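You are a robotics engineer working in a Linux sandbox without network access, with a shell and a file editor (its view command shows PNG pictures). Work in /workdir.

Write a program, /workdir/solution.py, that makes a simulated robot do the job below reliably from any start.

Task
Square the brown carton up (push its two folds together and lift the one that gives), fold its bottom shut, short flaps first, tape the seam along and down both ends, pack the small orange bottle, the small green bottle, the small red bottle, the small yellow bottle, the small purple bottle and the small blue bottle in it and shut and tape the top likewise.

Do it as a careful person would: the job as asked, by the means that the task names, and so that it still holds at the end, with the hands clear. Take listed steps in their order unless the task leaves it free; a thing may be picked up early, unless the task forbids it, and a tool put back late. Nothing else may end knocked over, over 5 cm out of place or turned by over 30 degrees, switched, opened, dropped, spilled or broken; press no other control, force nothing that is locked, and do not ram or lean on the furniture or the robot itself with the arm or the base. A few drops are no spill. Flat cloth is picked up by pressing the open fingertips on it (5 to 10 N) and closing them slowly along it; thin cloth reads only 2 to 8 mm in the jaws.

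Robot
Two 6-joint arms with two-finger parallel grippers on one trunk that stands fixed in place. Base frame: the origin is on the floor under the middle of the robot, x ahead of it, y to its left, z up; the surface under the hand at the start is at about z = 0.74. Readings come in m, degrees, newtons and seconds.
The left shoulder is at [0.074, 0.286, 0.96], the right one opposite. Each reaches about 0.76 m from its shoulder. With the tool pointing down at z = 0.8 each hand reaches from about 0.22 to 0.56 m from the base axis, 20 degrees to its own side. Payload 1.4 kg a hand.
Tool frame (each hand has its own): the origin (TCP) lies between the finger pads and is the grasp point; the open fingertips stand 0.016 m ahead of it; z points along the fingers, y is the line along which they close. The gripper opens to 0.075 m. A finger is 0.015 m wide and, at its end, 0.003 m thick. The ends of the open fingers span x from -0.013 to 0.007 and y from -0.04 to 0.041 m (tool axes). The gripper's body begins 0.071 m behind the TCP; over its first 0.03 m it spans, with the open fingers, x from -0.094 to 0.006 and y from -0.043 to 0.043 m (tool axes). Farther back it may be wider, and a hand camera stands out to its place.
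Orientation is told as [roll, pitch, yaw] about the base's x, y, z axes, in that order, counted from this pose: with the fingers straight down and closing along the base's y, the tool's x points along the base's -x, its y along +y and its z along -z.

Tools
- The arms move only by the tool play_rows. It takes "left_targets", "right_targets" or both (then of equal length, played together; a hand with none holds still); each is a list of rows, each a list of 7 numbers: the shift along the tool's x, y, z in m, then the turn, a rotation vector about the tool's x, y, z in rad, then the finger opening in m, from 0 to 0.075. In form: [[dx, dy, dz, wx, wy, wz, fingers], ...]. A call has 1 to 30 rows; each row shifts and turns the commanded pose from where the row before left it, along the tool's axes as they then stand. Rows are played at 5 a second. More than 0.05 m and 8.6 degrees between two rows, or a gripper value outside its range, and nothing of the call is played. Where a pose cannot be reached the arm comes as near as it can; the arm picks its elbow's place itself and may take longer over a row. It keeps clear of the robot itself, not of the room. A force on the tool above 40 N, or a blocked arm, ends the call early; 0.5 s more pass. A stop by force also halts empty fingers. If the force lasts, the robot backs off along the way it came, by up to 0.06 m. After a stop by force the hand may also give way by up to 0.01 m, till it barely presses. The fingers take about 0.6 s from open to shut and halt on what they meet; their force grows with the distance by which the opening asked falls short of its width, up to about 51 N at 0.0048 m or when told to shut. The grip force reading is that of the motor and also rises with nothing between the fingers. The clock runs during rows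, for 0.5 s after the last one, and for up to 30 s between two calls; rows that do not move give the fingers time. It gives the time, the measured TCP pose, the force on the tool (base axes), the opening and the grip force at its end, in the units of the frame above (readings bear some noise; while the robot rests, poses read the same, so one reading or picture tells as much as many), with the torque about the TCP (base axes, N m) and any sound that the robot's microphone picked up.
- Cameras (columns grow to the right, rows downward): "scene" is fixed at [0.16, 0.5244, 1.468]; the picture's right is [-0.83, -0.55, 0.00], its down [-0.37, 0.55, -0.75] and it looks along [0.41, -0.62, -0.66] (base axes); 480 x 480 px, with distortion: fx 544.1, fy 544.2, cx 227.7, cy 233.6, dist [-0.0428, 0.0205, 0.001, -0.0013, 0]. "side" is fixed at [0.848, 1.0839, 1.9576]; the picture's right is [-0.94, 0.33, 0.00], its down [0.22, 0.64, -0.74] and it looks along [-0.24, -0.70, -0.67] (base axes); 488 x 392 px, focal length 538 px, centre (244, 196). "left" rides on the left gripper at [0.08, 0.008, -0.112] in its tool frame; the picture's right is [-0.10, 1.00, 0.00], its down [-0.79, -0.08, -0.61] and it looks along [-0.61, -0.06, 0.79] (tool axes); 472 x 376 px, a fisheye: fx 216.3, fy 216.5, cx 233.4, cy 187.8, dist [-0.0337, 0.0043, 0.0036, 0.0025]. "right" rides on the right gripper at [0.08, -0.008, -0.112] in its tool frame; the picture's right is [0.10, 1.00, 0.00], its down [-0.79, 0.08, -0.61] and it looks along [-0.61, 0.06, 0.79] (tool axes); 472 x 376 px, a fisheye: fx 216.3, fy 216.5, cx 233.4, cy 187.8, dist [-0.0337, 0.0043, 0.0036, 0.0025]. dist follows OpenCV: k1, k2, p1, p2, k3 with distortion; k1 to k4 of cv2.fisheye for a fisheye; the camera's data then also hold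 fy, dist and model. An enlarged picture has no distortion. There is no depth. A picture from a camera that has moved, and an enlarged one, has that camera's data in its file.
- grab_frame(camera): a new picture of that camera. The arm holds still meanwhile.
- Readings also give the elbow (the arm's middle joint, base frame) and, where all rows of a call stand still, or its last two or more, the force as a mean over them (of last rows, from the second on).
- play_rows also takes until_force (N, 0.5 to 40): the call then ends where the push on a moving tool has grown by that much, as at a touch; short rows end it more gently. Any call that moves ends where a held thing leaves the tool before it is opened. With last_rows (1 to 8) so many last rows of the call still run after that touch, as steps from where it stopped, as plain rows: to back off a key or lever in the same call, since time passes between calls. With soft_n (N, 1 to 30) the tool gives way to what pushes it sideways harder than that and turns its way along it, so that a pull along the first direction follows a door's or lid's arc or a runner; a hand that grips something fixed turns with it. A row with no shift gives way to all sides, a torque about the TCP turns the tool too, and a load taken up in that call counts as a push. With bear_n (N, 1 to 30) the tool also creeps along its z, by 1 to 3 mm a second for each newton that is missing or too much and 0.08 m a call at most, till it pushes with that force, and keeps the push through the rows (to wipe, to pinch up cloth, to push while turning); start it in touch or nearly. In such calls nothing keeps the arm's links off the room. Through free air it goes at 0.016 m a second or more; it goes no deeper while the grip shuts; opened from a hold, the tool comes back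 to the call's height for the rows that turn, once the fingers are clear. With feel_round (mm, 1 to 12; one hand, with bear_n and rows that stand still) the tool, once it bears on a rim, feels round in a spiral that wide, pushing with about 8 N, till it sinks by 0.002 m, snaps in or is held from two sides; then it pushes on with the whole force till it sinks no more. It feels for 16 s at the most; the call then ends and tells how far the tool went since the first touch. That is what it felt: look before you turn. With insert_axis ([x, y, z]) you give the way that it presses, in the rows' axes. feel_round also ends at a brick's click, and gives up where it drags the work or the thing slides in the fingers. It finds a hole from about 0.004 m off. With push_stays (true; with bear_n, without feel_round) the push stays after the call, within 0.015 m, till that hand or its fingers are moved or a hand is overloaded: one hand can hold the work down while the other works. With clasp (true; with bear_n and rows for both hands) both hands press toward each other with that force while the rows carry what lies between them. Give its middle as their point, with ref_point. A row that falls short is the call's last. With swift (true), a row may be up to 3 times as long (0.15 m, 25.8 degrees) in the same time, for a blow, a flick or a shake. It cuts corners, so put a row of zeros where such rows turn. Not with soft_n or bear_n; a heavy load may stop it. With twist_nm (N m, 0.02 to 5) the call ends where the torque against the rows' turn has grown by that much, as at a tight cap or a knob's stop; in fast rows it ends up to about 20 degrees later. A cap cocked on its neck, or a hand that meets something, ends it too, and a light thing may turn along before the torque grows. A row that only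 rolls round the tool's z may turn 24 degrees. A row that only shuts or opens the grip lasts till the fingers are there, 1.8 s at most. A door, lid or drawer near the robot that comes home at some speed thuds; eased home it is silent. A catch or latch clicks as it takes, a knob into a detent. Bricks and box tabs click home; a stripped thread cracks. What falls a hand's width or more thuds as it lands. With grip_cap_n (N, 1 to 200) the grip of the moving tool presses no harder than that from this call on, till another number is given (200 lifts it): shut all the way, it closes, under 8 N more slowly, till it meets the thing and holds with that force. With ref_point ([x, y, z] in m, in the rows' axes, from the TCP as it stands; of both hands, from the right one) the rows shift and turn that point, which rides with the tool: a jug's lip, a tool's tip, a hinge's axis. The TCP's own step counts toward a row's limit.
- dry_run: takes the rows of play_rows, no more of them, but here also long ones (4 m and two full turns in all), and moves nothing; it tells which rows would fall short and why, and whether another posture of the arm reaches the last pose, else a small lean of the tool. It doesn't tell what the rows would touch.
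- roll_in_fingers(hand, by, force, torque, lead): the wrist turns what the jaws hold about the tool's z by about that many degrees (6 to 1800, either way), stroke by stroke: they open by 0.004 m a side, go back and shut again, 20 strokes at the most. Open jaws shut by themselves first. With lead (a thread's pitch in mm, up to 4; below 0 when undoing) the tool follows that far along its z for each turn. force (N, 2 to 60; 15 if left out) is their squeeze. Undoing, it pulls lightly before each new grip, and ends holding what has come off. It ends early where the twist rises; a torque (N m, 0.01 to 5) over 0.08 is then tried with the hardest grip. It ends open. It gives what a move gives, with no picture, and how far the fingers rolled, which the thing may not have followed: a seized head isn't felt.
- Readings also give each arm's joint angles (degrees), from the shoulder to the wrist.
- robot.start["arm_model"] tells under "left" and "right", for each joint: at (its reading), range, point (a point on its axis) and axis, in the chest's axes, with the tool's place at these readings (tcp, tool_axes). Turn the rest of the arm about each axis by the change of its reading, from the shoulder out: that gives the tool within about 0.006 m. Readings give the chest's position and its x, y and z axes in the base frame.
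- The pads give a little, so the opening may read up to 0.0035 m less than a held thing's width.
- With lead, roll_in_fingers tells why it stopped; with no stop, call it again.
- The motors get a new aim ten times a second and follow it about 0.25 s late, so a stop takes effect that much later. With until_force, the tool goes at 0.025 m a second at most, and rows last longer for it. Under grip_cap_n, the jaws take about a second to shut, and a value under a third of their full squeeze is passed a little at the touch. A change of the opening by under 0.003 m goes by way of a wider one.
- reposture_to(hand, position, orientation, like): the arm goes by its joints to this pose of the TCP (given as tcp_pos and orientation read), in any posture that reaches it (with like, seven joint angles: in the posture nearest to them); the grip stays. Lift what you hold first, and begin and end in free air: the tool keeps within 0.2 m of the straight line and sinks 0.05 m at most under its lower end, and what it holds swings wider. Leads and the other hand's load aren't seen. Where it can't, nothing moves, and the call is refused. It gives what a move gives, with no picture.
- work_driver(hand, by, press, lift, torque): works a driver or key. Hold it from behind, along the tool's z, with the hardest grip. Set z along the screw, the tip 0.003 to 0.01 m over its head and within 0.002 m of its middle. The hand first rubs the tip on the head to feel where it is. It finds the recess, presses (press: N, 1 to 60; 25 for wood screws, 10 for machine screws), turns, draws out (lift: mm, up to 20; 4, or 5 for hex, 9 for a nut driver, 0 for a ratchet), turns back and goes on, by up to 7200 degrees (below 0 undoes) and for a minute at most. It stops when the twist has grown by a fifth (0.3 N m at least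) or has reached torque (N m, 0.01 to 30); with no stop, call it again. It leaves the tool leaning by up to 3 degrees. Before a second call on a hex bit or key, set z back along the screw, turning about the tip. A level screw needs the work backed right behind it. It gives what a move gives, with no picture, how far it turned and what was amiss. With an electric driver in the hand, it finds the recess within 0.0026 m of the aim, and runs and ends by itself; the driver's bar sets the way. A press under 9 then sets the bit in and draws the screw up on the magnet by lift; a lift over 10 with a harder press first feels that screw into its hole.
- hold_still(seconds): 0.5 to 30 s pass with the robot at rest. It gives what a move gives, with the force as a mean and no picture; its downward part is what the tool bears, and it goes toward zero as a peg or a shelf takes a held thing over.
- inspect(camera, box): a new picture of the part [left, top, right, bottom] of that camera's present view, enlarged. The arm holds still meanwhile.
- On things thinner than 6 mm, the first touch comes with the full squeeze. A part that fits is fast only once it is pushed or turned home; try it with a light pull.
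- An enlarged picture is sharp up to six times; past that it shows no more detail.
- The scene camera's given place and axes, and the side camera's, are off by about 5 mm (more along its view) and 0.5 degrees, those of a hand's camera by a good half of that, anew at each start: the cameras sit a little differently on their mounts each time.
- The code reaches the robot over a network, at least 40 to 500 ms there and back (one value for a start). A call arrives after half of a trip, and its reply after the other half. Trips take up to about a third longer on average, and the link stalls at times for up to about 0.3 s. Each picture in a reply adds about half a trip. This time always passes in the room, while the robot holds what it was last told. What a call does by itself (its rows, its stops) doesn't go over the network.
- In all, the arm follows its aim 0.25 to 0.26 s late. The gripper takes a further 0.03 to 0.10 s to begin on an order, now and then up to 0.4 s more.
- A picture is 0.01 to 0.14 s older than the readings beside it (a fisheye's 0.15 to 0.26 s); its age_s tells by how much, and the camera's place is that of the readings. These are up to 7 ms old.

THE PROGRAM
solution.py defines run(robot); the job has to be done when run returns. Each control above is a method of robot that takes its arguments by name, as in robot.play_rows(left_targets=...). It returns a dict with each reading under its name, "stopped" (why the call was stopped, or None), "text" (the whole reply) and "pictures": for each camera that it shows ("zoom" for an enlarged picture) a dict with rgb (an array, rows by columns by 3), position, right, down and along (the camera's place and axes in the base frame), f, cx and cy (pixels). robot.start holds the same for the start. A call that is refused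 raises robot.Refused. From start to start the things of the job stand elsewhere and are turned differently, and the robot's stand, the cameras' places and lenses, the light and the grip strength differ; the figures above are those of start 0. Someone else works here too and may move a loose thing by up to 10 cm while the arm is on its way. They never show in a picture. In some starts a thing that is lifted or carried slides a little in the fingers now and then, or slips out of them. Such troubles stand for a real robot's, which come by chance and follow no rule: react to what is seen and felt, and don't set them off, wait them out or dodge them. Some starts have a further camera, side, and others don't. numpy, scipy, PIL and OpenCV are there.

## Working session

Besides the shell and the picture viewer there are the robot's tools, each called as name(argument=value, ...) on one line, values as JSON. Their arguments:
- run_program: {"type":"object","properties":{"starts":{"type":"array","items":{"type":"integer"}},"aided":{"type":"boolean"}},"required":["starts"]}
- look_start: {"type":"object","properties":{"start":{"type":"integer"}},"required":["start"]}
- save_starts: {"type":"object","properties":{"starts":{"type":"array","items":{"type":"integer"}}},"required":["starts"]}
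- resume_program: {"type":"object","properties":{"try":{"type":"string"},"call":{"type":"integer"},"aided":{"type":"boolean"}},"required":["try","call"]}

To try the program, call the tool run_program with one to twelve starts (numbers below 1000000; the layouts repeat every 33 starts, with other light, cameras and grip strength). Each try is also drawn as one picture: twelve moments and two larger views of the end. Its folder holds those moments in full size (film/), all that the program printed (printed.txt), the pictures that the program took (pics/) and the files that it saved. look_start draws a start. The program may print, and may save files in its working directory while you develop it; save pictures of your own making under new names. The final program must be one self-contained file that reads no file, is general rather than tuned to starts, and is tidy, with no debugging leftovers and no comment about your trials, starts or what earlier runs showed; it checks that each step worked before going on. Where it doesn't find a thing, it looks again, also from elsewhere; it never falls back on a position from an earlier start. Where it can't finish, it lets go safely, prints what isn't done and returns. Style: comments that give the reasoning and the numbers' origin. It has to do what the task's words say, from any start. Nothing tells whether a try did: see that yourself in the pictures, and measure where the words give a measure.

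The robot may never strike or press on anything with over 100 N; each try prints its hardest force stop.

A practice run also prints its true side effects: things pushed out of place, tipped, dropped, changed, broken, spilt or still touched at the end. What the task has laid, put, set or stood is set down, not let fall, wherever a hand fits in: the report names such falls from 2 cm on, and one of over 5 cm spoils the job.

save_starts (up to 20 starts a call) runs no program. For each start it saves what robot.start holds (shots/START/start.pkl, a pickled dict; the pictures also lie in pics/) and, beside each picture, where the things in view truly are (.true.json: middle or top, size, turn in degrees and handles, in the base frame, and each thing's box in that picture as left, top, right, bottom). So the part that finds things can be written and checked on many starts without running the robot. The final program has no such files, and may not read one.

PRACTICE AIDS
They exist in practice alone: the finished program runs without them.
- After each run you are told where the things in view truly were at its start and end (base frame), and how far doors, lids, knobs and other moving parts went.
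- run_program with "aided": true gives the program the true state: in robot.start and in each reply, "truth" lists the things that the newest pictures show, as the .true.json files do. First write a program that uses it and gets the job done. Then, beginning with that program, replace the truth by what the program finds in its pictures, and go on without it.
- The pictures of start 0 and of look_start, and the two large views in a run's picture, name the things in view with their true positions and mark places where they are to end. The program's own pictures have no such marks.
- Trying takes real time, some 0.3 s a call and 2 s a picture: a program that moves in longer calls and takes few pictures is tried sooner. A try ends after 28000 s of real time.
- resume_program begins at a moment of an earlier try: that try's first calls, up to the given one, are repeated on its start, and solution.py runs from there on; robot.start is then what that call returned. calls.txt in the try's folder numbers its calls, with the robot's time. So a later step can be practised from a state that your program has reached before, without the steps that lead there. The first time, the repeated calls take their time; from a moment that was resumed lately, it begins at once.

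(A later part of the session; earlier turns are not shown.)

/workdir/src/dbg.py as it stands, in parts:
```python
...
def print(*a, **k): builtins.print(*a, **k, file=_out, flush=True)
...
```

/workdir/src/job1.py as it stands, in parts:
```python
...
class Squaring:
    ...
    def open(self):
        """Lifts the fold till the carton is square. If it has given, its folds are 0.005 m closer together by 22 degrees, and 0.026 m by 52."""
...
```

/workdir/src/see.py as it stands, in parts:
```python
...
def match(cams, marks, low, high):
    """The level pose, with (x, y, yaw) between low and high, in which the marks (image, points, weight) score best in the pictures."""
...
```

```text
truly, parts that move: brown carton left bottom flap turns from 90 (shut) to 0 (open) degrees: 0 at the start, 0 to 0 on the way, 0 at the end; brown carton front bottom flap turns from 90 (shut) to 0 (open) degrees: 0 at the start, 0 to 0.1 on the way, 0.1 at the end; brown carton left wall turns from 90 (shut) to 0 (open) degrees: 2 at the start, 2 to 111.2 on the way, 50.1 at the end; brown carton back bottom flap turns from 90 (shut) to 0 (open) degrees: 0 at the start, 0 to 0 on the way, 0 at the end; brown carton left top flap turns from 90 (shut) to 0 (open) degrees: 0 at the start, 0 to 1.2 on the way, 1.2 at the end; brown carton back wall turns from 90 (shut) to 0 (open) degrees: 178 at the start, 68.8 to 178 on the way, 129.9 at the end; brown carton front top flap turns from 90 (shut) to 0 (open) degrees: 0 at the start, 0 to 0.1 on the way, 0.1 at the end; brown carton back top flap turns from 90 (shut) to 0 (open) degrees: 0 at the start, 0 to 0 on the way, 0 at the end

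start 4038: the program ran to its end; ended at 349 s after 198 calls; force stops 0; side effects: none; picture: runs/074_start4038/film.png
truly, at the start (base frame, m): brown carton middle [0.403, 0.099, 0.742], turned -119.0 degrees; small orange bottle middle [0.445, -0.36, 0.793], turned -21.0 degrees; brown carton inside top [0.354, 0.126, 0.798], turned -119.0 degrees; small green bottle middle [0.513, -0.149, 0.793], turned 44.0 degrees; small red bottle middle [0.261, -0.19, 0.793], turned -33.0 degrees; small yellow bottle middle [0.376, -0.194, 0.793], turned -130.0 degrees; small purple bottle middle [0.25, -0.272, 0.793], turned 164.0 degrees; small blue bottle middle [0.486, -0.245, 0.793], turned -25.0 degrees; brown carton back bottom flap middle [0.271, 0.046, 0.749], turned to 0.0 degrees (shut 90.0, open 0.0); brown carton right bottom flap middle [0.262, 0.023, 0.744], turned to -0.0 degrees (shut 90.0, open 0.0); brown carton back wall middle [0.351, 0.003, 0.749], turned to 178.0 degrees (shut 90.0, open 0.0); brown carton right wall middle [0.338, -0.019, 0.744], turned to 2.0 degrees (shut 90.0, open 0.0); brown carton front bottom flap middle [0.324, 0.143, 0.742], turned to 0.0 degrees (shut 90.0, open 0.0); brown carton left bottom flap middle [0.339, 0.163, 0.748], turned to 0.0 degrees (shut 90.0, open 0.0); brown carton left wall middle [0.416, 0.121, 0.748], turned to 2.0 degrees (shut 90.0, open 0.0); brown carton back top flap middle [0.43, -0.041, 0.749], turned to 0.0 degrees (shut 90.0, open 0.0)
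truly, at the end (base frame, m): brown carton middle [0.384, 0.07, 0.858], turned -157.0 degrees; small orange bottle middle [0.445, -0.36, 0.793], turned -21.0 degrees; brown carton inside top [0.406, 0.018, 0.915], turned -157.0 degrees; small green bottle middle [0.392, -0.3, 0.793], turned 26.0 degrees; small red bottle middle [0.261, -0.19, 0.793], turned -33.0 degrees; small yellow bottle middle [0.329, -0.285, 0.793], turned -145.0 degrees; small purple bottle middle [0.25, -0.272, 0.793], turned 164.0 degrees; small blue bottle middle [0.526, -0.3, 0.793], turned -33.0 degrees; brown carton right bottom flap middle [0.329, -0.015, 0.945], turned to -1.0 degrees (shut 90.0, open 0.0); brown carton back bottom flap middle [0.427, -0.036, 0.949], turned to -1.5 degrees (shut 90.0, open 0.0); brown carton front bottom flap middle [0.384, 0.071, 0.949], turned to -0.8 degrees (shut 90.0, open 0.0); brown carton right wall middle [0.33, -0.015, 0.858], turned to 88.7 degrees (shut 90.0, open 0.0); brown carton back wall middle [0.426, -0.035, 0.858], turned to 91.3 degrees (shut 90.0, open 0.0); brown carton left bottom flap middle [0.481, 0.049, 0.945], turned to 0.0 degrees (shut 90.0, open 0.0); brown carton left wall middle [0.481, 0.049, 0.858], turned to 88.7 degrees (shut 90.0, open 0.0); brown carton right top flap middle [0.33, -0.014, 0.772], turned to 0.0 degrees (shut 90.0, open 0.0)
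truly, parts that move: brown carton back bottom flap turns from 90 (shut) to 0 (open) degrees: 0 at the start, -5.9 to 0 on the way, -1.5 at the end; brown carton right bottom flap turns from 90 (shut) to 0 (open) degrees: -0 at the start, -1 to 0.9 on the way, -1 at the end; brown carton back wall turns from 90 (shut) to 0 (open) degrees: 178 at the start, 45 to 178 on the way, 91.3 at the end; brown carton right wall turns from 90 (shut) to 0 (open) degrees: 2 at the start, 2 to 135 on the way, 88.7 at the end; brown carton front bottom flap turns from 90 (shut) to 0 (open) degrees: 0 at the start, -6.1 to 0.1 on the way, -0.8 at the end; brown carton left bottom flap turns from 90 (shut) to 0 (open) degrees: 0 at the start, 0 to 0 on the way, 0 at the end; brown carton left wall turns from 90 (shut) to 0 (open) degrees: 2 at the start, 2 to 135 on the way, 88.7 at the end; brown carton back top flap turns from 90 (shut) to 0 (open) degrees: 0 at the start, 0 to 1.3 on the way, 1.3 at the end

start 4042: the program ran to its end; ended at 811 s after 504 calls; force stops 0; side effects: none; picture: runs/074_start4042/film.png
truly, at the start (base frame, m): brown carton middle [0.422, -0.027, 0.742], turned -123.0 degrees; small orange bottle middle [0.551, -0.389, 0.793], turned -177.0 degrees; brown carton inside top [0.374, 0.003, 0.798], turned -123.0 degrees; small green bottle middle [0.293, -0.275, 0.793], turned 11.0 degrees; small red bottle middle [0.45, -0.335, 0.793], turned -41.0 degrees; small yellow bottle middle [0.353, -0.345, 0.793], turned 110.0 degrees; small purple bottle middle [0.351, -0.475, 0.793], turned -109.0 degrees; small blue bottle middle [0.369, -0.257, 0.793], turned -44.0 degrees; brown carton back bottom flap middle [0.286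, -0.07, 0.749], turned to 0.0 degrees (shut 90.0, open 0.0); brown carton right bottom flap middle [0.275, -0.093, 0.744], turned to -0.0 degrees (shut 90.0, open 0.0); brown carton front bottom flap middle [0.346, 0.022, 0.742], turned to 0.0 degrees (shut 90.0, open 0.0); brown carton left bottom flap middle [0.363, 0.041, 0.748], turned to 0.0 degrees (shut 90.0, open 0.0); brown carton back wall middle [0.362, -0.12, 0.749], turned to 178.0 degrees (shut 90.0, open 0.0); brown carton right wall middle [0.348, -0.141, 0.744], turned to 2.0 degrees (shut 90.0, open 0.0); brown carton left wall middle [0.435, -0.006, 0.748], turned to 2.0 degrees (shut 90.0, open 0.0); brown carton back top flap middle [0.438, -0.169, 0.749], turned to 0.0 degrees (shut 90.0, open 0.0)
truly, at the end (base frame, m): brown carton middle [0.403, -0.153, 0.816], turned -67.0 degrees; small orange bottle middle [0.558, -0.483, 0.793], turned 150.0 degrees; small green bottle middle [0.293, -0.414, 0.793], turned -77.0 degrees; small red bottle middle [0.345, -0.419, 0.793], turned -78.0 degrees; small yellow bottle middle [0.288, -0.475, 0.793], turned 37.0 degrees; small purple bottle middle [0.351, -0.475, 0.793], turned -109.0 degrees; small blue bottle middle [0.411, -0.482, 0.793], turned -119.0 degrees; brown carton left bottom flap middle [0.333, -0.21, 0.892], turned to 0.0 degrees (shut 90.0, open 0.0); brown carton back bottom flap middle [0.364, -0.293, 0.818], turned to 0.0 degrees (shut 90.0, open 0.0); brown carton left wall middle [0.413, -0.176, 0.892], turned to 66.1 degrees (shut 90.0, open 0.0); brown carton front bottom flap middle [0.32, -0.189, 0.816], turned to 0.1 degrees (shut 90.0, open 0.0); brown carton back wall middle [0.448, -0.258, 0.818], turned to 113.9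 degrees (shut 90.0, open 0.0); brown carton right bottom flap middle [0.358, -0.269, 0.742], turned to 0.7 degrees (shut 90.0, open 0.0); folded blue t-shirt middle [0.395, 0.515, 0.771], turned -179.0 degrees; brown carton right wall middle [0.438, -0.236, 0.742], turned to 66.1 degrees (shut 90.0, open 0.0); brown carton left top flap middle [0.493, -0.142, 0.892], turned to 0.0 degrees (shut 90.0, open 0.0)
truly, parts that move: brown carton back bottom flap turns from 90 (shut) to 0 (open) degrees: 0 at the start, 0 to 0 on the way, 0 at the end; brown carton right bottom flap turns from 90 (shut) to 0 (open) degrees: -0 at the start, -0 to 0.7 on the way, 0.7 at the end; brown carton front bottom flap turns from 90 (shut) to 0 (open) degrees: 0 at the start, 0 to 0.1 on the way, 0.1 at the end; brown carton left bottom flap turns from 90 (shut) to 0 (open) degrees: 0 at the start, 0 to 0 on the way, 0 at the end; brown carton back wall turns from 90 (shut) to 0 (open) degrees: 178 at the start, 69.8 to 178 on the way, 113.9 at the end; brown carton right wall turns from 90 (shut) to 0 (open) degrees: 2 at the start, 2 to 110.2 on the way, 66.1 at the end; brown carton left wall turns from 90 (shut) to 0 (open) degrees: 2 at the start, 2 to 110.2 on the way, 66.1 at the end; brown carton back top flap turns from 90 (shut) to 0 (open) degrees: 0 at the start, 0 to 0 on the way, 0 at the end

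start 4051: the program ran to its end; ended at 270 s after 169 calls; force stops 0; side effects: order yellow is still touched; picture: runs/074_start4051/film.png
truly, at the start (base frame, m): brown carton middle [0.483, 0.126, 0.742], turned -89.0 degrees; small orange bottle middle [0.469, -0.107, 0.793], turned -135.0 degrees; brown carton inside top [0.426, 0.125, 0.798], turned -89.0 degrees; small green bottle middle [0.634, -0.321, 0.793], turned 89.0 degrees; small red bottle middle [0.723, -0.037, 0.793], turned -106.0 degrees; small yellow bottle middle [0.461, -0.271, 0.793], turned 67.0 degrees; small purple bottle middle [0.641, -0.149, 0.793], turned 122.0 degrees; small blue bottle middle [0.589, -0.253, 0.793], turned 19.0 degrees; brown carton left bottom flap middle [0.396, 0.15, 0.748], turned to 0.0 degrees (shut 90.0, open 0.0); brown carton front bottom flap middle [0.392, 0.125, 0.742], turned to 0.0 degrees (shut 90.0, open 0.0); brown carton back bottom flap middle [0.393, 0.015, 0.749], turned to 0.0 degrees (shut 90.0, open 0.0); brown carton right bottom flap middle [0.397, -0.01, 0.744], turned to -0.0 degrees (shut 90.0, open 0.0); brown carton left wall middle [0.483, 0.151, 0.748], turned to 2.0 degrees (shut 90.0, open 0.0); brown carton back wall middle [0.484, 0.016, 0.749], turned to 178.0 degrees (shut 90.0, open 0.0); brown carton left top flap middle [0.569, 0.152, 0.748], turned to 0.0 degrees (shut 90.0, open 0.0); brown carton front top flap middle [0.574, 0.127, 0.742], turned to 0.0 degrees (shut 90.0, open 0.0)
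truly, at the end (base frame, m): brown carton middle [0.482, -0.087, 0.813], turned -87.0 degrees; small orange bottle middle [0.529, -0.311, 0.793], turned -133.0 degrees; brown carton inside top [0.428, -0.14, 0.84], turned -87.0 degrees; small green bottle middle [0.634, -0.321, 0.793], turned 89.0 degrees; small red bottle middle [0.723, -0.037, 0.793], turned -106.0 degrees; small yellow bottle middle [0.538, -0.367, 1.259], turned 62.0 degrees; small purple bottle middle [0.566, -0.385, 0.793], turned 97.0 degrees; small blue bottle middle [0.59, -0.256, 0.793], turned 17.0 degrees; folded blue t-shirt middle [0.545, 0.615, 0.771], turned -179.0 degrees
truly, parts that move: brown carton left bottom flap turns from 90 (shut) to 0 (open) degrees: 0 at the start, 0 to 0 on the way, 0 at the end; brown carton front bottom flap turns from 90 (shut) to 0 (open) degrees: 0 at the start, 0 to 0 on the way, -0 at the end; brown carton back bottom flap turns from 90 (shut) to 0 (open) degrees: 0 at the start, 0 to 0 on the way, 0 at the end; brown carton right bottom flap turns from 90 (shut) to 0 (open) degrees: -0 at the start, -0 to 0.4 on the way, 0.4 at the end; brown carton left wall turns from 90 (shut) to 0 (open) degrees: 2 at the start, 2 to 114.4 on the way, 62 at the end; brown carton back wall turns from 90 (shut) to 0 (open) degrees: 178 at the start, 65.6 to 178 on the way, 118 at the end; brown carton left top flap turns from 90 (shut) to 0 (open) degrees: 0 at the start, 0 to 0 on the way, 0 at the end; brown carton front top flap turns from 90 (shut) to 0 (open) degrees: 0 at the start, 0 to 0 on the way, 0 at the end

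start 4028: the program ran to its end; ended at 485 s after 291 calls; force stops 0; side effects: none; picture: runs/074_start4028/film.png
truly, at the start (base frame, m): brown carton middle [0.439, 0.024, 0.742], turned -16.0 degrees; small orange bottle middle [0.37, -0.221, 0.793], turned -96.0 degrees; brown carton inside top [0.424, -0.03, 0.798], turned -16.0 degrees; small green bottle middle [0.451, -0.28, 0.793], turned 164.0 degrees; small red bottle middle [0.532, -0.175, 0.793], turned -165.0 degrees; small yellow bottle middle [0.561, -0.367, 0.793], turned 27.0 degrees; small purple bottle middle [0.321, -0.143, 0.793], turned 124.0 degrees; small blue bottle middle [0.359, -0.426, 0.793], turned -112.0 degrees; brown carton left bottom flap middle [0.391, -0.053, 0.748], turned to 0.0 degrees (shut 90.0, open 0.0); brown carton left wall middle [0.415, 0.031, 0.748], turned to 2.0 degrees (shut 90.0, open 0.0); brown carton front bottom flap middle [0.414, -0.063, 0.742], turned to 0.0 degrees (shut 90.0, open 0.0); brown carton left top flap middle [0.44, 0.114, 0.748], turned to 0.0 degrees (shut 90.0, open 0.0); brown carton front top flap middle [0.465, 0.111, 0.742], turned to 0.0 degrees (shut 90.0, open 0.0); brown carton back bottom flap middle [0.52, -0.094, 0.749], turned to 0.0 degrees (shut 90.0, open 0.0); brown carton back wall middle [0.545, -0.007, 0.749], turned to 178.0 degrees (shut 90.0, open 0.0); brown carton back top flap middle [0.57, 0.081, 0.749], turned to 0.0 degrees (shut 90.0, open 0.0)
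truly, at the end (base frame, m): brown carton middle [0.392, 0.072, 0.858], turned -156.0 degrees; small orange bottle middle [0.44, -0.358, 0.793], turned -119.0 degrees; brown carton inside top [0.415, 0.02, 0.915], turned -156.0 degrees; small green bottle middle [0.559, -0.436, 0.793], turned 130.0 degrees; small red bottle middle [0.502, -0.419, 0.793], turned 165.0 degrees; small yellow bottle middle [0.561, -0.367, 0.793], turned 27.0 degrees; small purple bottle middle [0.303, -0.343, 0.793], turned 85.0 degrees; small blue bottle middle [0.359, -0.426, 0.793], turned -112.0 degrees; brown carton back bottom flap middle [0.437, -0.033, 0.949], turned to -0.1 degrees (shut 90.0, open 0.0); brown carton back wall middle [0.437, -0.033, 0.858], turned to 90.8 degrees (shut 90.0, open 0.0); brown carton front bottom flap middle [0.392, 0.071, 0.949], turned to 0.6 degrees (shut 90.0, open 0.0); brown carton right bottom flap middle [0.341, -0.014, 0.945], turned to 1.3 degrees (shut 90.0, open 0.0); brown carton left wall middle [0.489, 0.053, 0.858], turned to 89.2 degrees (shut 90.0, open 0.0); brown carton left bottom flap middle [0.489, 0.053, 0.945], turned to 0.0 degrees (shut 90.0, open 0.0); brown carton right wall middle [0.34, -0.014, 0.858], turned to 89.2 degrees (shut 90.0, open 0.0); brown carton front top flap middle [0.392, 0.071, 0.768], turned to 0.2 degrees (shut 90.0, open 0.0)
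truly, parts that move: brown carton left bottom flap turns from 90 (shut) to 0 (open) degrees: 0 at the start, 0 to 0 on the way, 0 at the end; brown carton left wall turns from 90 (shut) to 0 (open) degrees: 2 at the start, 2 to 135 on the way, 89.2 at the end; brown carton front bottom flap turns from 90 (shut) to 0 (open) degrees: 0 at the start, 0 to 0.6 on the way, 0.6 at the end; brown carton left top flap turns from 90 (shut) to 0 (open) degrees: 0 at the start, 0 to 0.5 on the way, 0.3 at the end; brown carton front top flap turns from 90 (shut) to 0 (open) degrees: 0 at the start, 0 to 0.4 on the way, 0.2 at the end; brown carton back bottom flap turns from 90 (shut) to 0 (open) degrees: 0 at the start, -0.1 to 0.7 on the way, -0.1 at the end; brown carton back wall turns from 90 (shut) to 0 (open) degrees: 178 at the start, 45 to 178 on the way, 90.8 at the end; brown carton back top flap turns from 90 (shut) to 0 (open) degrees: 0 at the start, 0 to 0.2 on the way, 0.2 at the end

start 4030: the program ran to its end; ended at 271 s after 153 calls; force stops 0; side effects: none; picture: runs/074_start4030/film.png
truly, at the start (base frame, m): small orange bottle middle [0.574, -0.302, 0.793], turned 36.0 degrees; brown carton inside top [0.514, 0.065, 0.798], turned -176.0 degrees; small green bottle middle [0.351, -0.292, 0.793], turned 109.0 degrees; small red bottle middle [0.403, -0.157, 0.793], turned -40.0 degrees; small yellow bottle middle [0.313, -0.152, 0.793], turned -43.0 degrees; small purple bottle middle [0.499, -0.189, 0.793], turned 128.0 degrees; small blue bottle middle [0.444, -0.366, 0.793], turned 103.0 degrees; brown carton right wall middle [0.383, -0.002, 0.744], turned to 2.0 degrees (shut 90.0, open 0.0); brown carton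 back bottom flap middle [0.402, 0.09, 0.749], turned to 0.0 degrees (shut 90.0, open 0.0); brown carton back wall middle [0.409, 0.0, 0.749], turned to 178.0 degrees (shut 90.0, open 0.0); brown carton back top flap middle [0.416, -0.091, 0.749], turned to 0.0 degrees (shut 90.0, open 0.0); brown carton front bottom flap middle [0.511, 0.099, 0.742], turned to 0.0 degrees (shut 90.0, open 0.0); brown carton front top flap middle [0.525, -0.082, 0.742], turned to 0.0 degrees (shut 90.0, open 0.0); brown carton left bottom flap middle [0.537, 0.097, 0.748], turned to 0.0 degrees (shut 90.0, open 0.0); brown carton left wall middle [0.543, 0.01, 0.748], turned to 2.0 degrees (shut 90.0, open 0.0); brown carton left top flap middle [0.55, -0.077, 0.748], turned to 0.0 degrees (shut 90.0, open 0.0)
truly, at the end (base frame, m): brown carton middle [0.379, 0.073, 0.858], turned -155.0 degrees; small orange bottle middle [0.574, -0.302, 0.793], turned 36.0 degrees; brown carton inside top [0.403, 0.022, 0.915], turned -155.0 degrees; small green bottle middle [0.351, -0.292, 0.793], turned 109.0 degrees; small red bottle middle [0.565, -0.209, 0.793], turned -52.0 degrees; small yellow bottle middle [0.457, -0.281, 0.793], turned -71.0 degrees; small purple bottle middle [0.52, -0.364, 0.793], turned 105.0 degrees; small blue bottle middle [0.444, -0.366, 0.793], turned 103.0 degrees; brown carton back bottom flap middle [0.427, -0.03, 0.949], turned to 0.2 degrees (shut 90.0, open 0.0); brown carton back wall middle [0.427, -0.03, 0.858], turned to 90.4 degrees (shut 90.0, open 0.0); brown carton front bottom flap middle [0.379, 0.073, 0.949], turned to 0.6 degrees (shut 90.0, open 0.0); brown carton left bottom flap middle [0.477, 0.056, 0.945], turned to 0.4 degrees (shut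 90.0, open 0.0); brown carton left wall middle [0.477, 0.056, 0.858], turned to 89.6 degrees (shut 90.0, open 0.0); brown carton right bottom flap middle [0.329, -0.013, 0.945], turned to 0.1 degrees (shut 90.0, open 0.0); brown carton right wall middle [0.329, -0.013, 0.858], turned to 89.6 degrees (shut 90.0, open 0.0); brown carton back top flap middle [0.427, -0.03, 0.768], turned to 0.6 degrees (shut 90.0, open 0.0)
truly, parts that move: brown carton right wall turns from 90 (shut) to 0 (open) degrees: 2 at the start, 2 to 91.9 on the way, 89.6 at the end; brown carton back bottom flap turns from 90 (shut) to 0 (open) degrees: 0 at the start, 0 to 0.2 on the way, 0.2 at the end; brown carton back wall turns from 90 (shut) to 0 (open) degrees: 178 at the start, 45 to 178 on the way, 90.4 at the end; brown carton back top flap turns from 90 (shut) to 0 (open) degrees: 0 at the start, 0 to 0.7 on the way, 0.6 at the end; brown carton front bottom flap turns from 90 (shut) to 0 (open) degrees: 0 at the start, 0 to 0.6 on the way, 0.6 at the end; brown carton front top flap turns from 90 (shut) to 0 (open) degrees: 0 at the start, 0 to 0.9 on the way, 0.9 at the end; brown carton left bottom flap turns from 90 (shut) to 0 (open) degrees: 0 at the start, 0 to 0.5 on the way, 0.4 at the end; brown carton left wall turns from 90 (shut) to 0 (open) degrees: 2 at the start, 2 to 135 on the way, 89.6 at the end

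start 4045: the program ran to its end; ended at 787 s after 441 calls; force stops 0; side effects: none; picture: runs/074_start4045/film.png
truly, at the start (base frame, m): brown carton middle [0.447, 0.135, 0.742], turned -85.0 degrees; small orange bottle middle [0.331, -0.147, 0.793], turned -22.0 degrees; brown carton inside top [0.391, 0.129, 0.798], turned -85.0 degrees; small green bottle middle [0.441, -0.141, 0.793], turned 24.0 degrees; small red bottle middle [0.509, -0.13, 0.793], turned 82.0 degrees; small yellow bottle middle [0.325, -0.246, 0.793], turned 143.0 degrees; small purple bottle middle [0.576, -0.177, 0.793], turned 88.0 degrees; small blue bottle middle [0.538, -0.236, 0.793], turned -3.0 degrees; brown carton back bottom flap middle [0.366, 0.017, 0.749], turned to 0.0 degrees (shut 90.0, open 0.0); brown carton front bottom flap middle [0.357, 0.126, 0.742], turned to 0.0 degrees (shut 90.0, open 0.0); brown carton left bottom flap middle [0.358, 0.152, 0.748], turned to 0.0 degrees (shut 90.0, open 0.0); brown carton back wall middle [0.457, 0.025, 0.749], turned to 178.0 degrees (shut 90.0, open 0.0); brown carton right wall middle [0.459, 0.0, 0.744], turned to 2.0 degrees (shut 90.0, open 0.0); brown carton left wall middle [0.445, 0.16, 0.748], turned to 2.0 degrees (shut 90.0, open 0.0); brown carton back top flap middle [0.547, 0.033, 0.749], turned to 0.0 degrees (shut 90.0, open 0.0); brown carton left top flap middle [0.531, 0.167, 0.748], turned to 0.0 degrees (shut 90.0, open 0.0)
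truly, at the end (base frame, m): brown carton middle [0.437, -0.035, 0.858], turned 24.0 degrees; small orange bottle middle [0.316, -0.366, 0.793], turned -66.0 degrees; brown carton inside top [0.414, 0.017, 0.915], turned 24.0 degrees; small green bottle middle [0.375, -0.398, 0.793], turned 14.0 degrees; small red bottle middle [0.441, -0.415, 0.793], turned 64.0 degrees; small yellow bottle middle [0.284, -0.3, 0.793], turned 161.0 degrees; small purple bottle middle [0.29, -0.412, 0.793], turned 48.0 degrees; small blue bottle middle [0.565, -0.401, 0.793], turned -66.0 degrees; brown carton left bottom flap middle [0.339, -0.016, 0.945], turned to -0.1 degrees (shut 90.0, open 0.0); brown carton back bottom flap middle [0.39, 0.069, 0.949], turned to -0.9 degrees (shut 90.0, open 0.0); brown carton front bottom flap middle [0.438, -0.036, 0.949], turned to -2.9 degrees (shut 90.0, open 0.0); brown carton left wall middle [0.339, -0.016, 0.858], turned to 90.6 degrees (shut 90.0, open 0.0); brown carton back wall middle [0.39, 0.068, 0.858], turned to 89.4 degrees (shut 90.0, open 0.0); brown carton right bottom flap middle [0.489, 0.05, 0.945], turned to -0.0 degrees (shut 90.0, open 0.0); brown carton right wall middle [0.489, 0.05, 0.858], turned to 90.6 degrees (shut 90.0, open 0.0); brown carton left top flap middle [0.339, -0.016, 0.772], turned to 0.0 degrees (shut 90.0, open 0.0)
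truly, parts that move: brown carton back bottom flap turns from 90 (shut) to 0 (open) degrees: 0 at the start, -9.3 to 0 on the way, -0.9 at the end; brown carton front bottom flap turns from 90 (shut) to 0 (open) degrees: 0 at the start, -9.7 to 0.1 on the way, -2.9 at the end; brown carton left bottom flap turns from 90 (shut) to 0 (open) degrees: 0 at the start, -0.1 to 0 on the way, -0.1 at the end; brown carton back wall turns from 90 (shut) to 0 (open) degrees: 178 at the start, 45 to 178 on the way, 89.4 at the end; brown carton right wall turns from 90 (shut) to 0 (open) degrees: 2 at the start, 2 to 135 on the way, 90.6 at the end; brown carton left wall turns from 90 (shut) to 0 (open) degrees: 2 at the start, 2 to 135 on the way, 90.6 at the end; brown carton back top flap turns from 90 (shut) to 0 (open) degrees: 0 at the start, 0 to 1.2 on the way, 0.3 at the end; brown carton left top flap turns from 90 (shut) to 0 (open) degrees: 0 at the start, 0 to 0 on the way, 0 at the end

start 4048: the program ran to its end; ended at 679 s after 395 calls; force stops 0; side effects: none; picture: runs/074_start4048/film.png
truly, at the start (base frame, m): brown carton middle [0.332, 0.123, 0.742], turned -118.0 degrees; small orange bottle middle [0.533, -0.07, 0.793], turned -129.0 degrees; brown carton inside top [0.282, 0.15, 0.798], turned -118.0 degrees; small green bottle middle [0.238, -0.151, 0.793], turned 178.0 degrees; small red bottle middle [0.458, -0.169, 0.793], turned 2.0 degrees; small yellow bottle middle [0.347, -0.119, 0.793], turned -121.0 degrees; small purple bottle middle [0.406, -0.326, 0.793], turned -154.0 degrees; small blue bottle middle [0.388, -0.215, 0.793], turned -49.0 degrees; brown carton back wall middle [0.279, 0.027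, 0.749], turned to 178.0 degrees (shut 90.0, open 0.0); brown carton back bottom flap middle [0.199, 0.07, 0.749], turned to 0.0 degrees (shut 90.0, open 0.0); brown carton right wall middle [0.267, 0.004, 0.744], turned to 2.0 degrees (shut 90.0, open 0.0); brown carton right bottom flap middle [0.191, 0.046, 0.744], turned to -0.0 degrees (shut 90.0, open 0.0); brown carton left wall middle [0.344, 0.145, 0.748], turned to 2.0 degrees (shut 90.0, open 0.0); brown carton front bottom flap middle [0.252, 0.167, 0.742], turned to 0.0 degrees (shut 90.0, open 0.0); brown carton left bottom flap middle [0.267, 0.187, 0.748], turned to 0.0 degrees (shut 90.0, open 0.0); brown carton back top flap middle [0.359, -0.017, 0.749], turned to 0.0 degrees (shut 90.0, open 0.0)
truly, at the end (base frame, m): brown carton middle [0.364, -0.055, 0.742], turned -80.0 degrees; small orange bottle middle [0.558, -0.286, 0.793], turned -153.0 degrees; brown carton inside top [0.308, -0.065, 0.798], turned -80.0 degrees; small green bottle middle [0.541, -0.377, 0.793], turned 111.0 degrees; small red bottle middle [0.485, -0.353, 0.793], turned -3.0 degrees; small yellow bottle middle [0.559, -0.237, 0.793], turned 39.0 degrees; small purple bottle middle [0.568, -0.327, 0.793], turned -151.0 degrees; small blue bottle middle [0.302, -0.414, 0.793], turned -67.0 degrees; brown carton right bottom flap middle [0.299, -0.192, 0.777], turned to 1.0 degrees (shut 90.0, open 0.0); brown carton back bottom flap middle [0.288, -0.155, 0.814], turned to 1.4 degrees (shut 90.0, open 0.0); folded blue t-shirt middle [0.345, 0.665, 0.771], turned -179.0 degrees; brown carton right wall middle [0.384, -0.178, 0.777], turned to 39.1 degrees (shut 90.0, open 0.0); brown carton back wall middle [0.378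, -0.139, 0.815], turned to 140.9 degrees (shut 90.0, open 0.0); folded white t-shirt middle [0.351, 0.66, 0.75], turned 179.0 degrees; brown carton right top flap middle [0.47, -0.162, 0.777], turned to 1.1 degrees (shut 90.0, open 0.0); brown carton back top flap middle [0.467, -0.124, 0.815], turned to 0.5 degrees (shut 90.0, open 0.0)
truly, parts that move: brown carton back wall turns from 90 (shut) to 0 (open) degrees: 178 at the start, 84.7 to 178 on the way, 140.9 at the end; brown carton back bottom flap turns from 90 (shut) to 0 (open) degrees: 0 at the start, 0 to 1.7 on the way, 1.4 at the end; brown carton right wall turns from 90 (shut) to 0 (open) degrees: 2 at the start, 2 to 95.3 on the way, 39.1 at the end; brown carton right bottom flap turns from 90 (shut) to 0 (open) degrees: -0 at the start, -0 to 1.2 on the way, 1 at the end; brown carton left wall turns from 90 (shut) to 0 (open) degrees: 2 at the start, 2 to 95.3 on the way, 39.1 at the end; brown carton front bottom flap turns from 90 (shut) to 0 (open) degrees: 0 at the start, 0 to 1.4 on the way, 1.3 at the end; brown carton left bottom flap turns from 90 (shut) to 0 (open) degrees: 0 at the start, 0 to 0 on the way, 0 at the end; brown carton back top flap turns from 90 (shut) to 0 (open) degrees: 0 at the start, 0 to 0.7 on the way, 0.5 at the end

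start 4055: the program ran to its end; ended at 344 s after 203 calls; force stops 0; side effects: order carton back bottom is still touched; order carton front bottom is still touched; order carton right bottom is still touched; picture: runs/074_start4055/film.png
truly, at the start (base frame, m): small orange bottle middle [0.589, -0.198, 0.793], turned 102.0 degrees; brown carton inside top [0.461, 0.075, 0.798], turned -109.0 degrees; small green bottle middle [0.354, -0.183, 0.793], turned -33.0 degrees; small red bottle middle [0.368, -0.269, 0.793], turned 98.0 degrees; small yellow bottle middle [0.653, -0.045, 0.793], turned 144.0 degrees; small purple bottle middle [0.441, -0.162, 0.793], turned -23.0 degrees; small blue bottle middle [0.509, -0.344, 0.793], turned -28.0 degrees; folded blue t-shirt middle [0.445, 0.615, 0.771], turned -179.0 degrees; folded white t-shirt middle [0.451, 0.61, 0.75], turned 179.0 degrees; blue tape gun middle [0.515, 0.308, 0.769], turned 10.0 degrees; brown carton back bottom flap middle [0.392, -0.017, 0.749], turned to 0.0 degrees (shut 90.0, open 0.0); brown carton back wall middle [0.478, -0.047, 0.749], turned to 178.0 degrees (shut 90.0, open 0.0); brown carton left bottom flap middle [0.441, 0.109, 0.748], turned to 0.0 degrees (shut 90.0, open 0.0); brown carton back top flap middle [0.563, -0.077, 0.749], turned to 0.0 degrees (shut 90.0, open 0.0); brown carton front bottom flap middle [0.429, 0.087, 0.742], turned to 0.0 degrees (shut 90.0, open 0.0)
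truly, at the end (base frame, m): brown carton middle [0.298, 0.044, 0.894], turned -152.0 degrees; small orange bottle middle [0.574, -0.337, 0.793], turned 87.0 degrees; brown carton inside top [0.348, 0.001, 0.939], turned -152.0 degrees; small green bottle middle [0.396, -0.343, 0.793], turned -60.0 degrees; small red bottle middle [0.329, -0.316, 0.793], turned 88.0 degrees; small yellow bottle middle [0.555, -0.422, 0.793], turned 107.0 degrees; small purple bottle middle [0.54, -0.271, 0.793], turned -39.0 degrees; small blue bottle middle [0.509, -0.344, 0.793], turned -28.0 degrees; brown carton front bottom flap middle [0.339, 0.058, 0.974], turned to -3.9 degrees (shut 90.0, open 0.0); brown carton back bottom flap middle [0.379, -0.052, 0.969], turned to -2.6 degrees (shut 90.0, open 0.0); brown carton right bottom flap middle [0.294, -0.032, 1.007], turned to -0.0 degrees (shut 90.0, open 0.0); brown carton back wall middle [0.336, -0.063, 0.89], turned to 96.7 degrees (shut 90.0, open 0.0); brown carton right wall middle [0.253, -0.043, 0.931], turned to 83.3 degrees (shut 90.0, open 0.0); brown carton left bottom flap middle [0.421, 0.036, 0.929], turned to 0.0 degrees (shut 90.0, open 0.0); brown carton left wall middle [0.381, 0.025, 0.853], turned to 83.3 degrees (shut 90.0, open 0.0); brown carton front top flap middle [0.256, 0.032, 0.815], turned to 0.3 degrees (shut 90.0, open 0.0)
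truly, parts that move: brown carton back bottom flap turns from 90 (shut) to 0 (open) degrees: 0 at the start, -6.3 to 0 on the way, -2.6 at the end; brown carton back wall turns from 90 (shut) to 0 (open) degrees: 178 at the start, 45 to 178 on the way, 96.7 at the end; brown carton left bottom flap turns from 90 (shut) to 0 (open) degrees: 0 at the start, 0 to 0 on the way, 0 at the end; brown carton back top flap turns from 90 (shut) to 0 (open) degrees: 0 at the start, 0 to 0.4 on the way, 0.4 at the end; brown carton front bottom flap turns from 90 (shut) to 0 (open) degrees: 0 at the start, -9.9 to 0.8 on the way, -3.9 at the end; brown carton left wall turns from 90 (shut) to 0 (open) degrees: 2 at the start, 2 to 135 on the way, 83.3 at the end; brown carton front top flap turns from 90 (shut) to 0 (open) degrees: 0 at the start, 0 to 0.3 on the way, 0.3 at the end; brown carton left top flap turns from 90 (shut) to 0 (open) degrees: 0 at the start, 0 to 0 on the way, 0 at the end

start 4057: the program ran to its end; ended at 408 s after 279 calls; force stops 1, the hardest at 40 N; side effects: order red on the floor; picture: runs/074_start4057/film.png
truly, at the start (base frame, m): small orange bottle middle [0.513, -0.129, 0.793], turned 109.0 degrees; brown carton inside top [0.464, 0.193, 0.798], turned -175.0 degrees; small green bottle middle [0.517, -0.228, 0.793], turned 103.0 degrees; small red bottle middle [0.418, -0.207, 0.793], turned 66.0 degrees; small yellow bottle middle [0.653, -0.195, 0.793], turned -7.0 degrees; small purple bottle middle [0.562, -0.03, 0.793], turned -148.0 degrees; small blue bottle middle [0.682, -0.12, 0.793], turned 142.0 degrees; brown carton back wall middle [0.36, 0.127, 0.749], turned to 178.0 degrees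 (shut 90.0, open 0.0); brown carton back bottom flap middle [0.351, 0.217, 0.749], turned to 0.0 degrees (shut 90.0, open 0.0); brown carton back top flap middle [0.368, 0.036, 0.749], turned to 0.0 degrees (shut 90.0, open 0.0); brown carton front bottom flap middle [0.461, 0.227, 0.742], turned to 0.0 degrees (shut 90.0, open 0.0); brown carton left wall middle [0.494, 0.139, 0.748], turned to 2.0 degrees (shut 90.0, open 0.0); brown carton front top flap middle [0.477, 0.046, 0.742], turned to 0.0 degrees (shut 90.0, open 0.0); brown carton left bottom flap middle [0.486, 0.225, 0.748], turned to 0.0 degrees (shut 90.0, open 0.0); brown carton left top flap middle [0.502, 0.052, 0.748], turned to 0.0 degrees (shut 90.0, open 0.0)
truly, at the end (base frame, m): brown carton middle [0.453, -0.276, 0.854], turned 60.0 degrees; small orange bottle middle [0.598, -0.313, 0.793], turned 138.0 degrees; small green bottle middle [0.54, -0.408, 0.793], turned 71.0 degrees; small red bottle middle [0.077, -0.432, 0.021], turned 95.0 degrees; small yellow bottle middle [0.653, -0.195, 0.793], turned -7.0 degrees; small purple bottle middle [0.577, -0.35, 0.793], turned 169.0 degrees; small blue bottle middle [0.682, -0.12, 0.793], turned 142.0 degrees; brown carton front bottom flap middle [0.374, -0.23, 0.854], turned to 0.7 degrees (shut 90.0, open 0.0); brown carton left bottom flap middle [0.341, -0.296, 0.798], turned to 0.2 degrees (shut 90.0, open 0.0); brown carton left wall middle [0.416, -0.34, 0.798], turned to 81.1 degrees (shut 90.0, open 0.0); brown carton left top flap middle [0.491, -0.383, 0.798], turned to 1.4 degrees (shut 90.0, open 0.0); brown carton front top flap middle [0.531, -0.322, 0.854], turned to 0.1 degrees (shut 90.0, open 0.0); brown carton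 back bottom flap middle [0.383, -0.216, 0.742], turned to 1.2 degrees (shut 90.0, open 0.0); brown carton right bottom flap middle [0.422, -0.155, 0.798], turned to 1.5 degrees (shut 90.0, open 0.0); brown carton back wall middle [0.461, -0.261, 0.742], turned to 98.9 degrees (shut 90.0, open 0.0); brown carton right wall middle [0.498, -0.198, 0.798], turned to 81.1 degrees (shut 90.0, open 0.0)
truly, parts that move: brown carton back wall turns from 90 (shut) to 0 (open) degrees: 178 at the start, 45 to 178 on the way, 98.9 at the end; brown carton back bottom flap turns from 90 (shut) to 0 (open) degrees: 0 at the start, 0 to 4 on the way, 1.2 at the end; brown carton back top flap turns from 90 (shut) to 0 (open) degrees: 0 at the start, 0 to 0.9 on the way, 0.9 at the end; brown carton front bottom flap turns from 90 (shut) to 0 (open) degrees: 0 at the start, 0 to 5.2 on the way, 0.7 at the end; brown carton left wall turns from 90 (shut) to 0 (open) degrees: 2 at the start, 2 to 135 on the way, 81.1 at the end; brown carton front top flap turns from 90 (shut) to 0 (open) degrees: 0 at the start, 0 to 0.1 on the way, 0.1 at the end; brown carton left bottom flap turns from 90 (shut) to 0 (open) degrees: 0 at the start, 0 to 0.6 on the way, 0.2 at the end; brown carton left top flap turns from 90 (shut) to 0 (open) degrees: 0 at the start, 0 to 1.4 on the way, 1.4 at the end
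```

```bash
cd /workdir; python3 - <<'EOF'
import re,glob
for f in sorted(glob.glob('runs/074_start*/out.txt')):
    print('\n--',f[14:18],end='')
    for l in open(f):
        m=re.match(r'(\w+) th=([\d.]+)(?: span (\d+))?(?: est [\d.]+)? #(\d+)',l)
        if m:
            e=re.findall(r'e\(([-\d ]+);',l)
            if m[1]=='down': print('\n #%s'%m[4],end='')
            print(' |%s %.0f'%(m[1],float(m[2])),end='')
            if m[1] in ('a52','a82','a106','a135'): print('(%s)'%e[0],end='')
        elif l.startswith(('Trouble','GAVE','CRASH','!!')): print(' ['+l.strip()[:70]+']',end='')
EOF
```

```text
-- 4026
 #107 |down 2 |slid 2 |leant 2 |a0 2 |a12 2 |a22 22 |a27 28 |a32 34 |a52 60(3 -12 10) |a82 90(0 -10 3) |a106 112(-1 -13 -1) |a135 135(-5 7 -10) |back 92 |rest 92 |stood 85 [!! 168 stopped in row 15 (left hand): the arm was blocked (arm near th] [!! 170 stopped in row 4 (left hand): the arm was blocked (arm near the] [!! 172 stopped in row 4 (left hand): the arm was blocked (arm near the] [Trouble: the arm was blocked (arm near the other arm).] [!! 224 stopped in row 13 (left hand): the arm was blocked (arm near th] |drawn 135 |drawn 92 |square 91
-- 4028 [!! 36 stopped in row 5 (right hand): the held thing left the tool; the] [Trouble: the held thing left the tool.]
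 #179 |down 2 |slid 2 |leant 2 |a0 2 |a12 2 |a22 2 |a27 2 |a32 2 |a52 2(-10 27 -15) |a0 2 [Trouble: the carton's folds have not given.]
 #247 |down 2 |slid 2 |leant 2 |a0 2 |a12 2 |a22 37 |a27 51 |a32 48 |a52 61(-0 -16 9) |a82 87(-6 -5 -1) |a106 109(-7 -8 -3) |a135 135(1 -0 2) |back 94 |rest 92 |stood 89 |square 89
-- 4030
 #112 |down 2 |slid 2 |leant 2 |a0 2 |a12 2 |a22 19 |a27 26 |a32 30 |a52 57(2 -10 8) |a82 90(-0 -12 5) |a106 113(-1 -15 -0) |a135 135(2 -12 8) |back 100 |rest 92 |stood 90 |square 90
-- 4033
 #133 |down 2 |slid 2 |leant 2 |a0 2 |a12 2 |a22 21 |a27 29 |a32 33 |a52 55(3 -9 3) |a82 85(-1 -3 0) |a106 112(-1 -15 -2) |a135 135(4 -9 6) |back 102 |rest 92 |stood 89 |square 89
-- 4035
 #118 |down 2 |slid 2 |leant 2 |a0 2 |a12 2 |a22 25 |a27 42 |a32 44 |a52 59(4 -11 7) |a82 89(2 -6 1) |a106 111(1 -9 -0) |a135 83(-7 19 -19) [Trouble: the left fingertip has slipped off its fold.] [Trouble: the carton has been moved.] [Trouble: the carton has been moved.] [!! 361 stopped in row 24 (right hand): the force on the tool passed it] [Trouble: the force on the tool passed its limit at 40 N (the readings ] [GAVE UP]
-- 4038
 #112 |down 2 |slid 2 |leant 2 |a0 2 |a12 2 |a22 17 |a27 39 |a32 46 |a52 59(9 -10 11) |a82 88(5 -8 4) |a106 110(3 -9 2) |a135 135(-9 11 -11) |back 92 |rest 92 |stood 92 |drawn 135 |drawn 89 |square 89
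-- 4042
 #93 |down 2 |slid 2 |leant 2 |a0 2 |a12 2 |a22 24 |a27 42 |a32 45 |a52 59(4 -11 9) |a82 88(1 -6 2) |a106 110(-1 -8 1) |a135 82(-11 20 -21) [Trouble: the left fingertip has slipped off its fold.] [!! 182  ["right arm can: row 1 (row 1: the arm would meet the robot's ] [Trouble: a pose was out of reach.] [Trouble: there is no room for the bottles.] [Trouble: there is no room for the bottles.] [GAVE UP]
-- 4045
 #95 |down 2 |slid 2 |leant 2 |a0 2 |a12 2 |a22 2 |a27 38 |a32 47 |a52 59(-2 -12 7) |a82 86(-3 -3 0) |a106 111(-1 -12 -1) |a135 78(-5 19 -22) [Trouble: the left fingertip has slipped off its fold.]
 #235 |down 60 |a82 95(3 -15 1) |a106 116(1 -4 -7) |a135 135(-25 40 6) |back 102 |rest 92 |stood 84 [!! 290  ['left hrm can: row 12 (row 12: the arm would meet the other a] |drawn 119 |drawn 79 [Trouble: the carton is not to be seen as it should be.] [!! 351 stopped in row 15 (left hand): the arm was blocked (arm near th] [!! 353 stopped in row 5 (left hand): the arm was blocked (arm near the] [!! 355  ['left hrm can: row 1 (row 1: the arm would meet the other arm] |drawn 123 |drawn 80 |square 80 [Trouble: the carton has not stayed square.] [!! 421 stopped in row 14 (left hand): the arm was blocked (arm near th] |drawn 135 |drawn 91 |square 91
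-- 4048 [!! 38 stopped in row 8 (right hand): the held thing left the tool; the] [Trouble: the held thing left the tool.]
 #150 |down 2 |slid 2 |leant 2 |a0 2 |a12 2 |a22 2 |a27 2 |a32 49 |a52 57(-3 -11 4) |a82 82(-5 2 -1) |a106 40(-9 11 -24) [Trouble: the left fingertip has slipped off its fold.]
 #219 |down 40 |slid 39 |leant 39 |a0 40 |a12 55 |a22 70 |a27 73 |a32 74 |a52 86(-4 -11 -2) |a82 95(-16 27 -28) |a106 52(-13 17 -28) [Trouble: the left fingertip has slipped off its fold.]
 #383 |down 37 |slid 39 |leant 39 |a0 39 [Trouble: the left fingertip has slipped off its fold.] [GAVE UP]
-- 4051
 #75 |down 2 |slid 2 |leant 2 |a0 2 |a12 3 |a22 16 |a27 21 |a32 28 |a52 60(3 -12 10) |a82 90(-1 -8 2) |a106 114(-6 -15 -3) |a135 74(-6 17 -28) [Trouble: the left fingertip has slipped off its fold.] [!! 117  ['right arm can: row 1 (row 1: joint 3 at its end (1 is at the] [!! 119  ['right arm can: row 1 (row 1: joint 3 at its end (1 is at the] [!! 122  ['right arm can: row 1 (row 1: joint 3 at its end (1 is at the] [!! 125  ['right arm can: row 1 (row 1: joint 3 at its end (1 is at the] [!! 128  ['right arm can: row 1 (row 1: joint 3 at its end (1 is at the] [!! 131  ['right arm can: row 1 (row 1: joint 3 at its end (1 is at the] [!! 133  ['right arm can: row 1 (row 1: joint 3 at its end (1 is at the] [Trouble: a pose was out of reach.] [!! 140  ['right arm can: row 2 (row 2: joint 3 at its end (1 is at the] [Trouble: a pose was out of reach.] [Trouble: a hand is not free.] [!! 152  ['right arm can: row 2 (row 2: joint 3 at its end (1 is at the] [Trouble: a pose was out of reach.] [Trouble: a hand is not free.] [!! 164  ['right arm can: row 2 (row 2: joint 3 at its end (1 is at the] [Trouble: a pose was out of reach.] [GAVE UP]
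-- 4055
 #123 |down 2 |slid 2 |leant 2 |a0 2 |a12 2 |a22 16 |a27 23 |a32 30 |a52 56(5 -9 6) |a82 86(2 -4 2) |a106 110(0 -12 0) |a135 135(-1 -10 6) |back 98 |rest 92 |stood 85 [!! 184 stopped in row 14 (left hand): the arm was blocked (arm near th] [!! 186 stopped in row 5 (left hand): the arm was blocked (arm near the] [!! 188  ['left hrm can: row 2 (row 2: the arm would meet the other arm] |drawn 121 |drawn 80 |square 83
-- 4057
 #146 |down 2 |slid 2 |leant 2 |a0 2 |a12 2 |a22 8 |a27 42 |a32 52 |a52 57(-2 -11 5) |a82 87(-1 -6 2) |a106 111(-1 -14 1) |a135 68(-8 17 -26) [Trouble: the left fingertip has slipped off its fold.] [!! 230 stopped in row 3 (left hand): the force on the tool passed its ] [Trouble: the force on the tool passed its limit at 40 N (the readings ] [Trouble: the carton stands out of reach.] [Trouble: the carton stands out of reach.] [GAVE UP]
```

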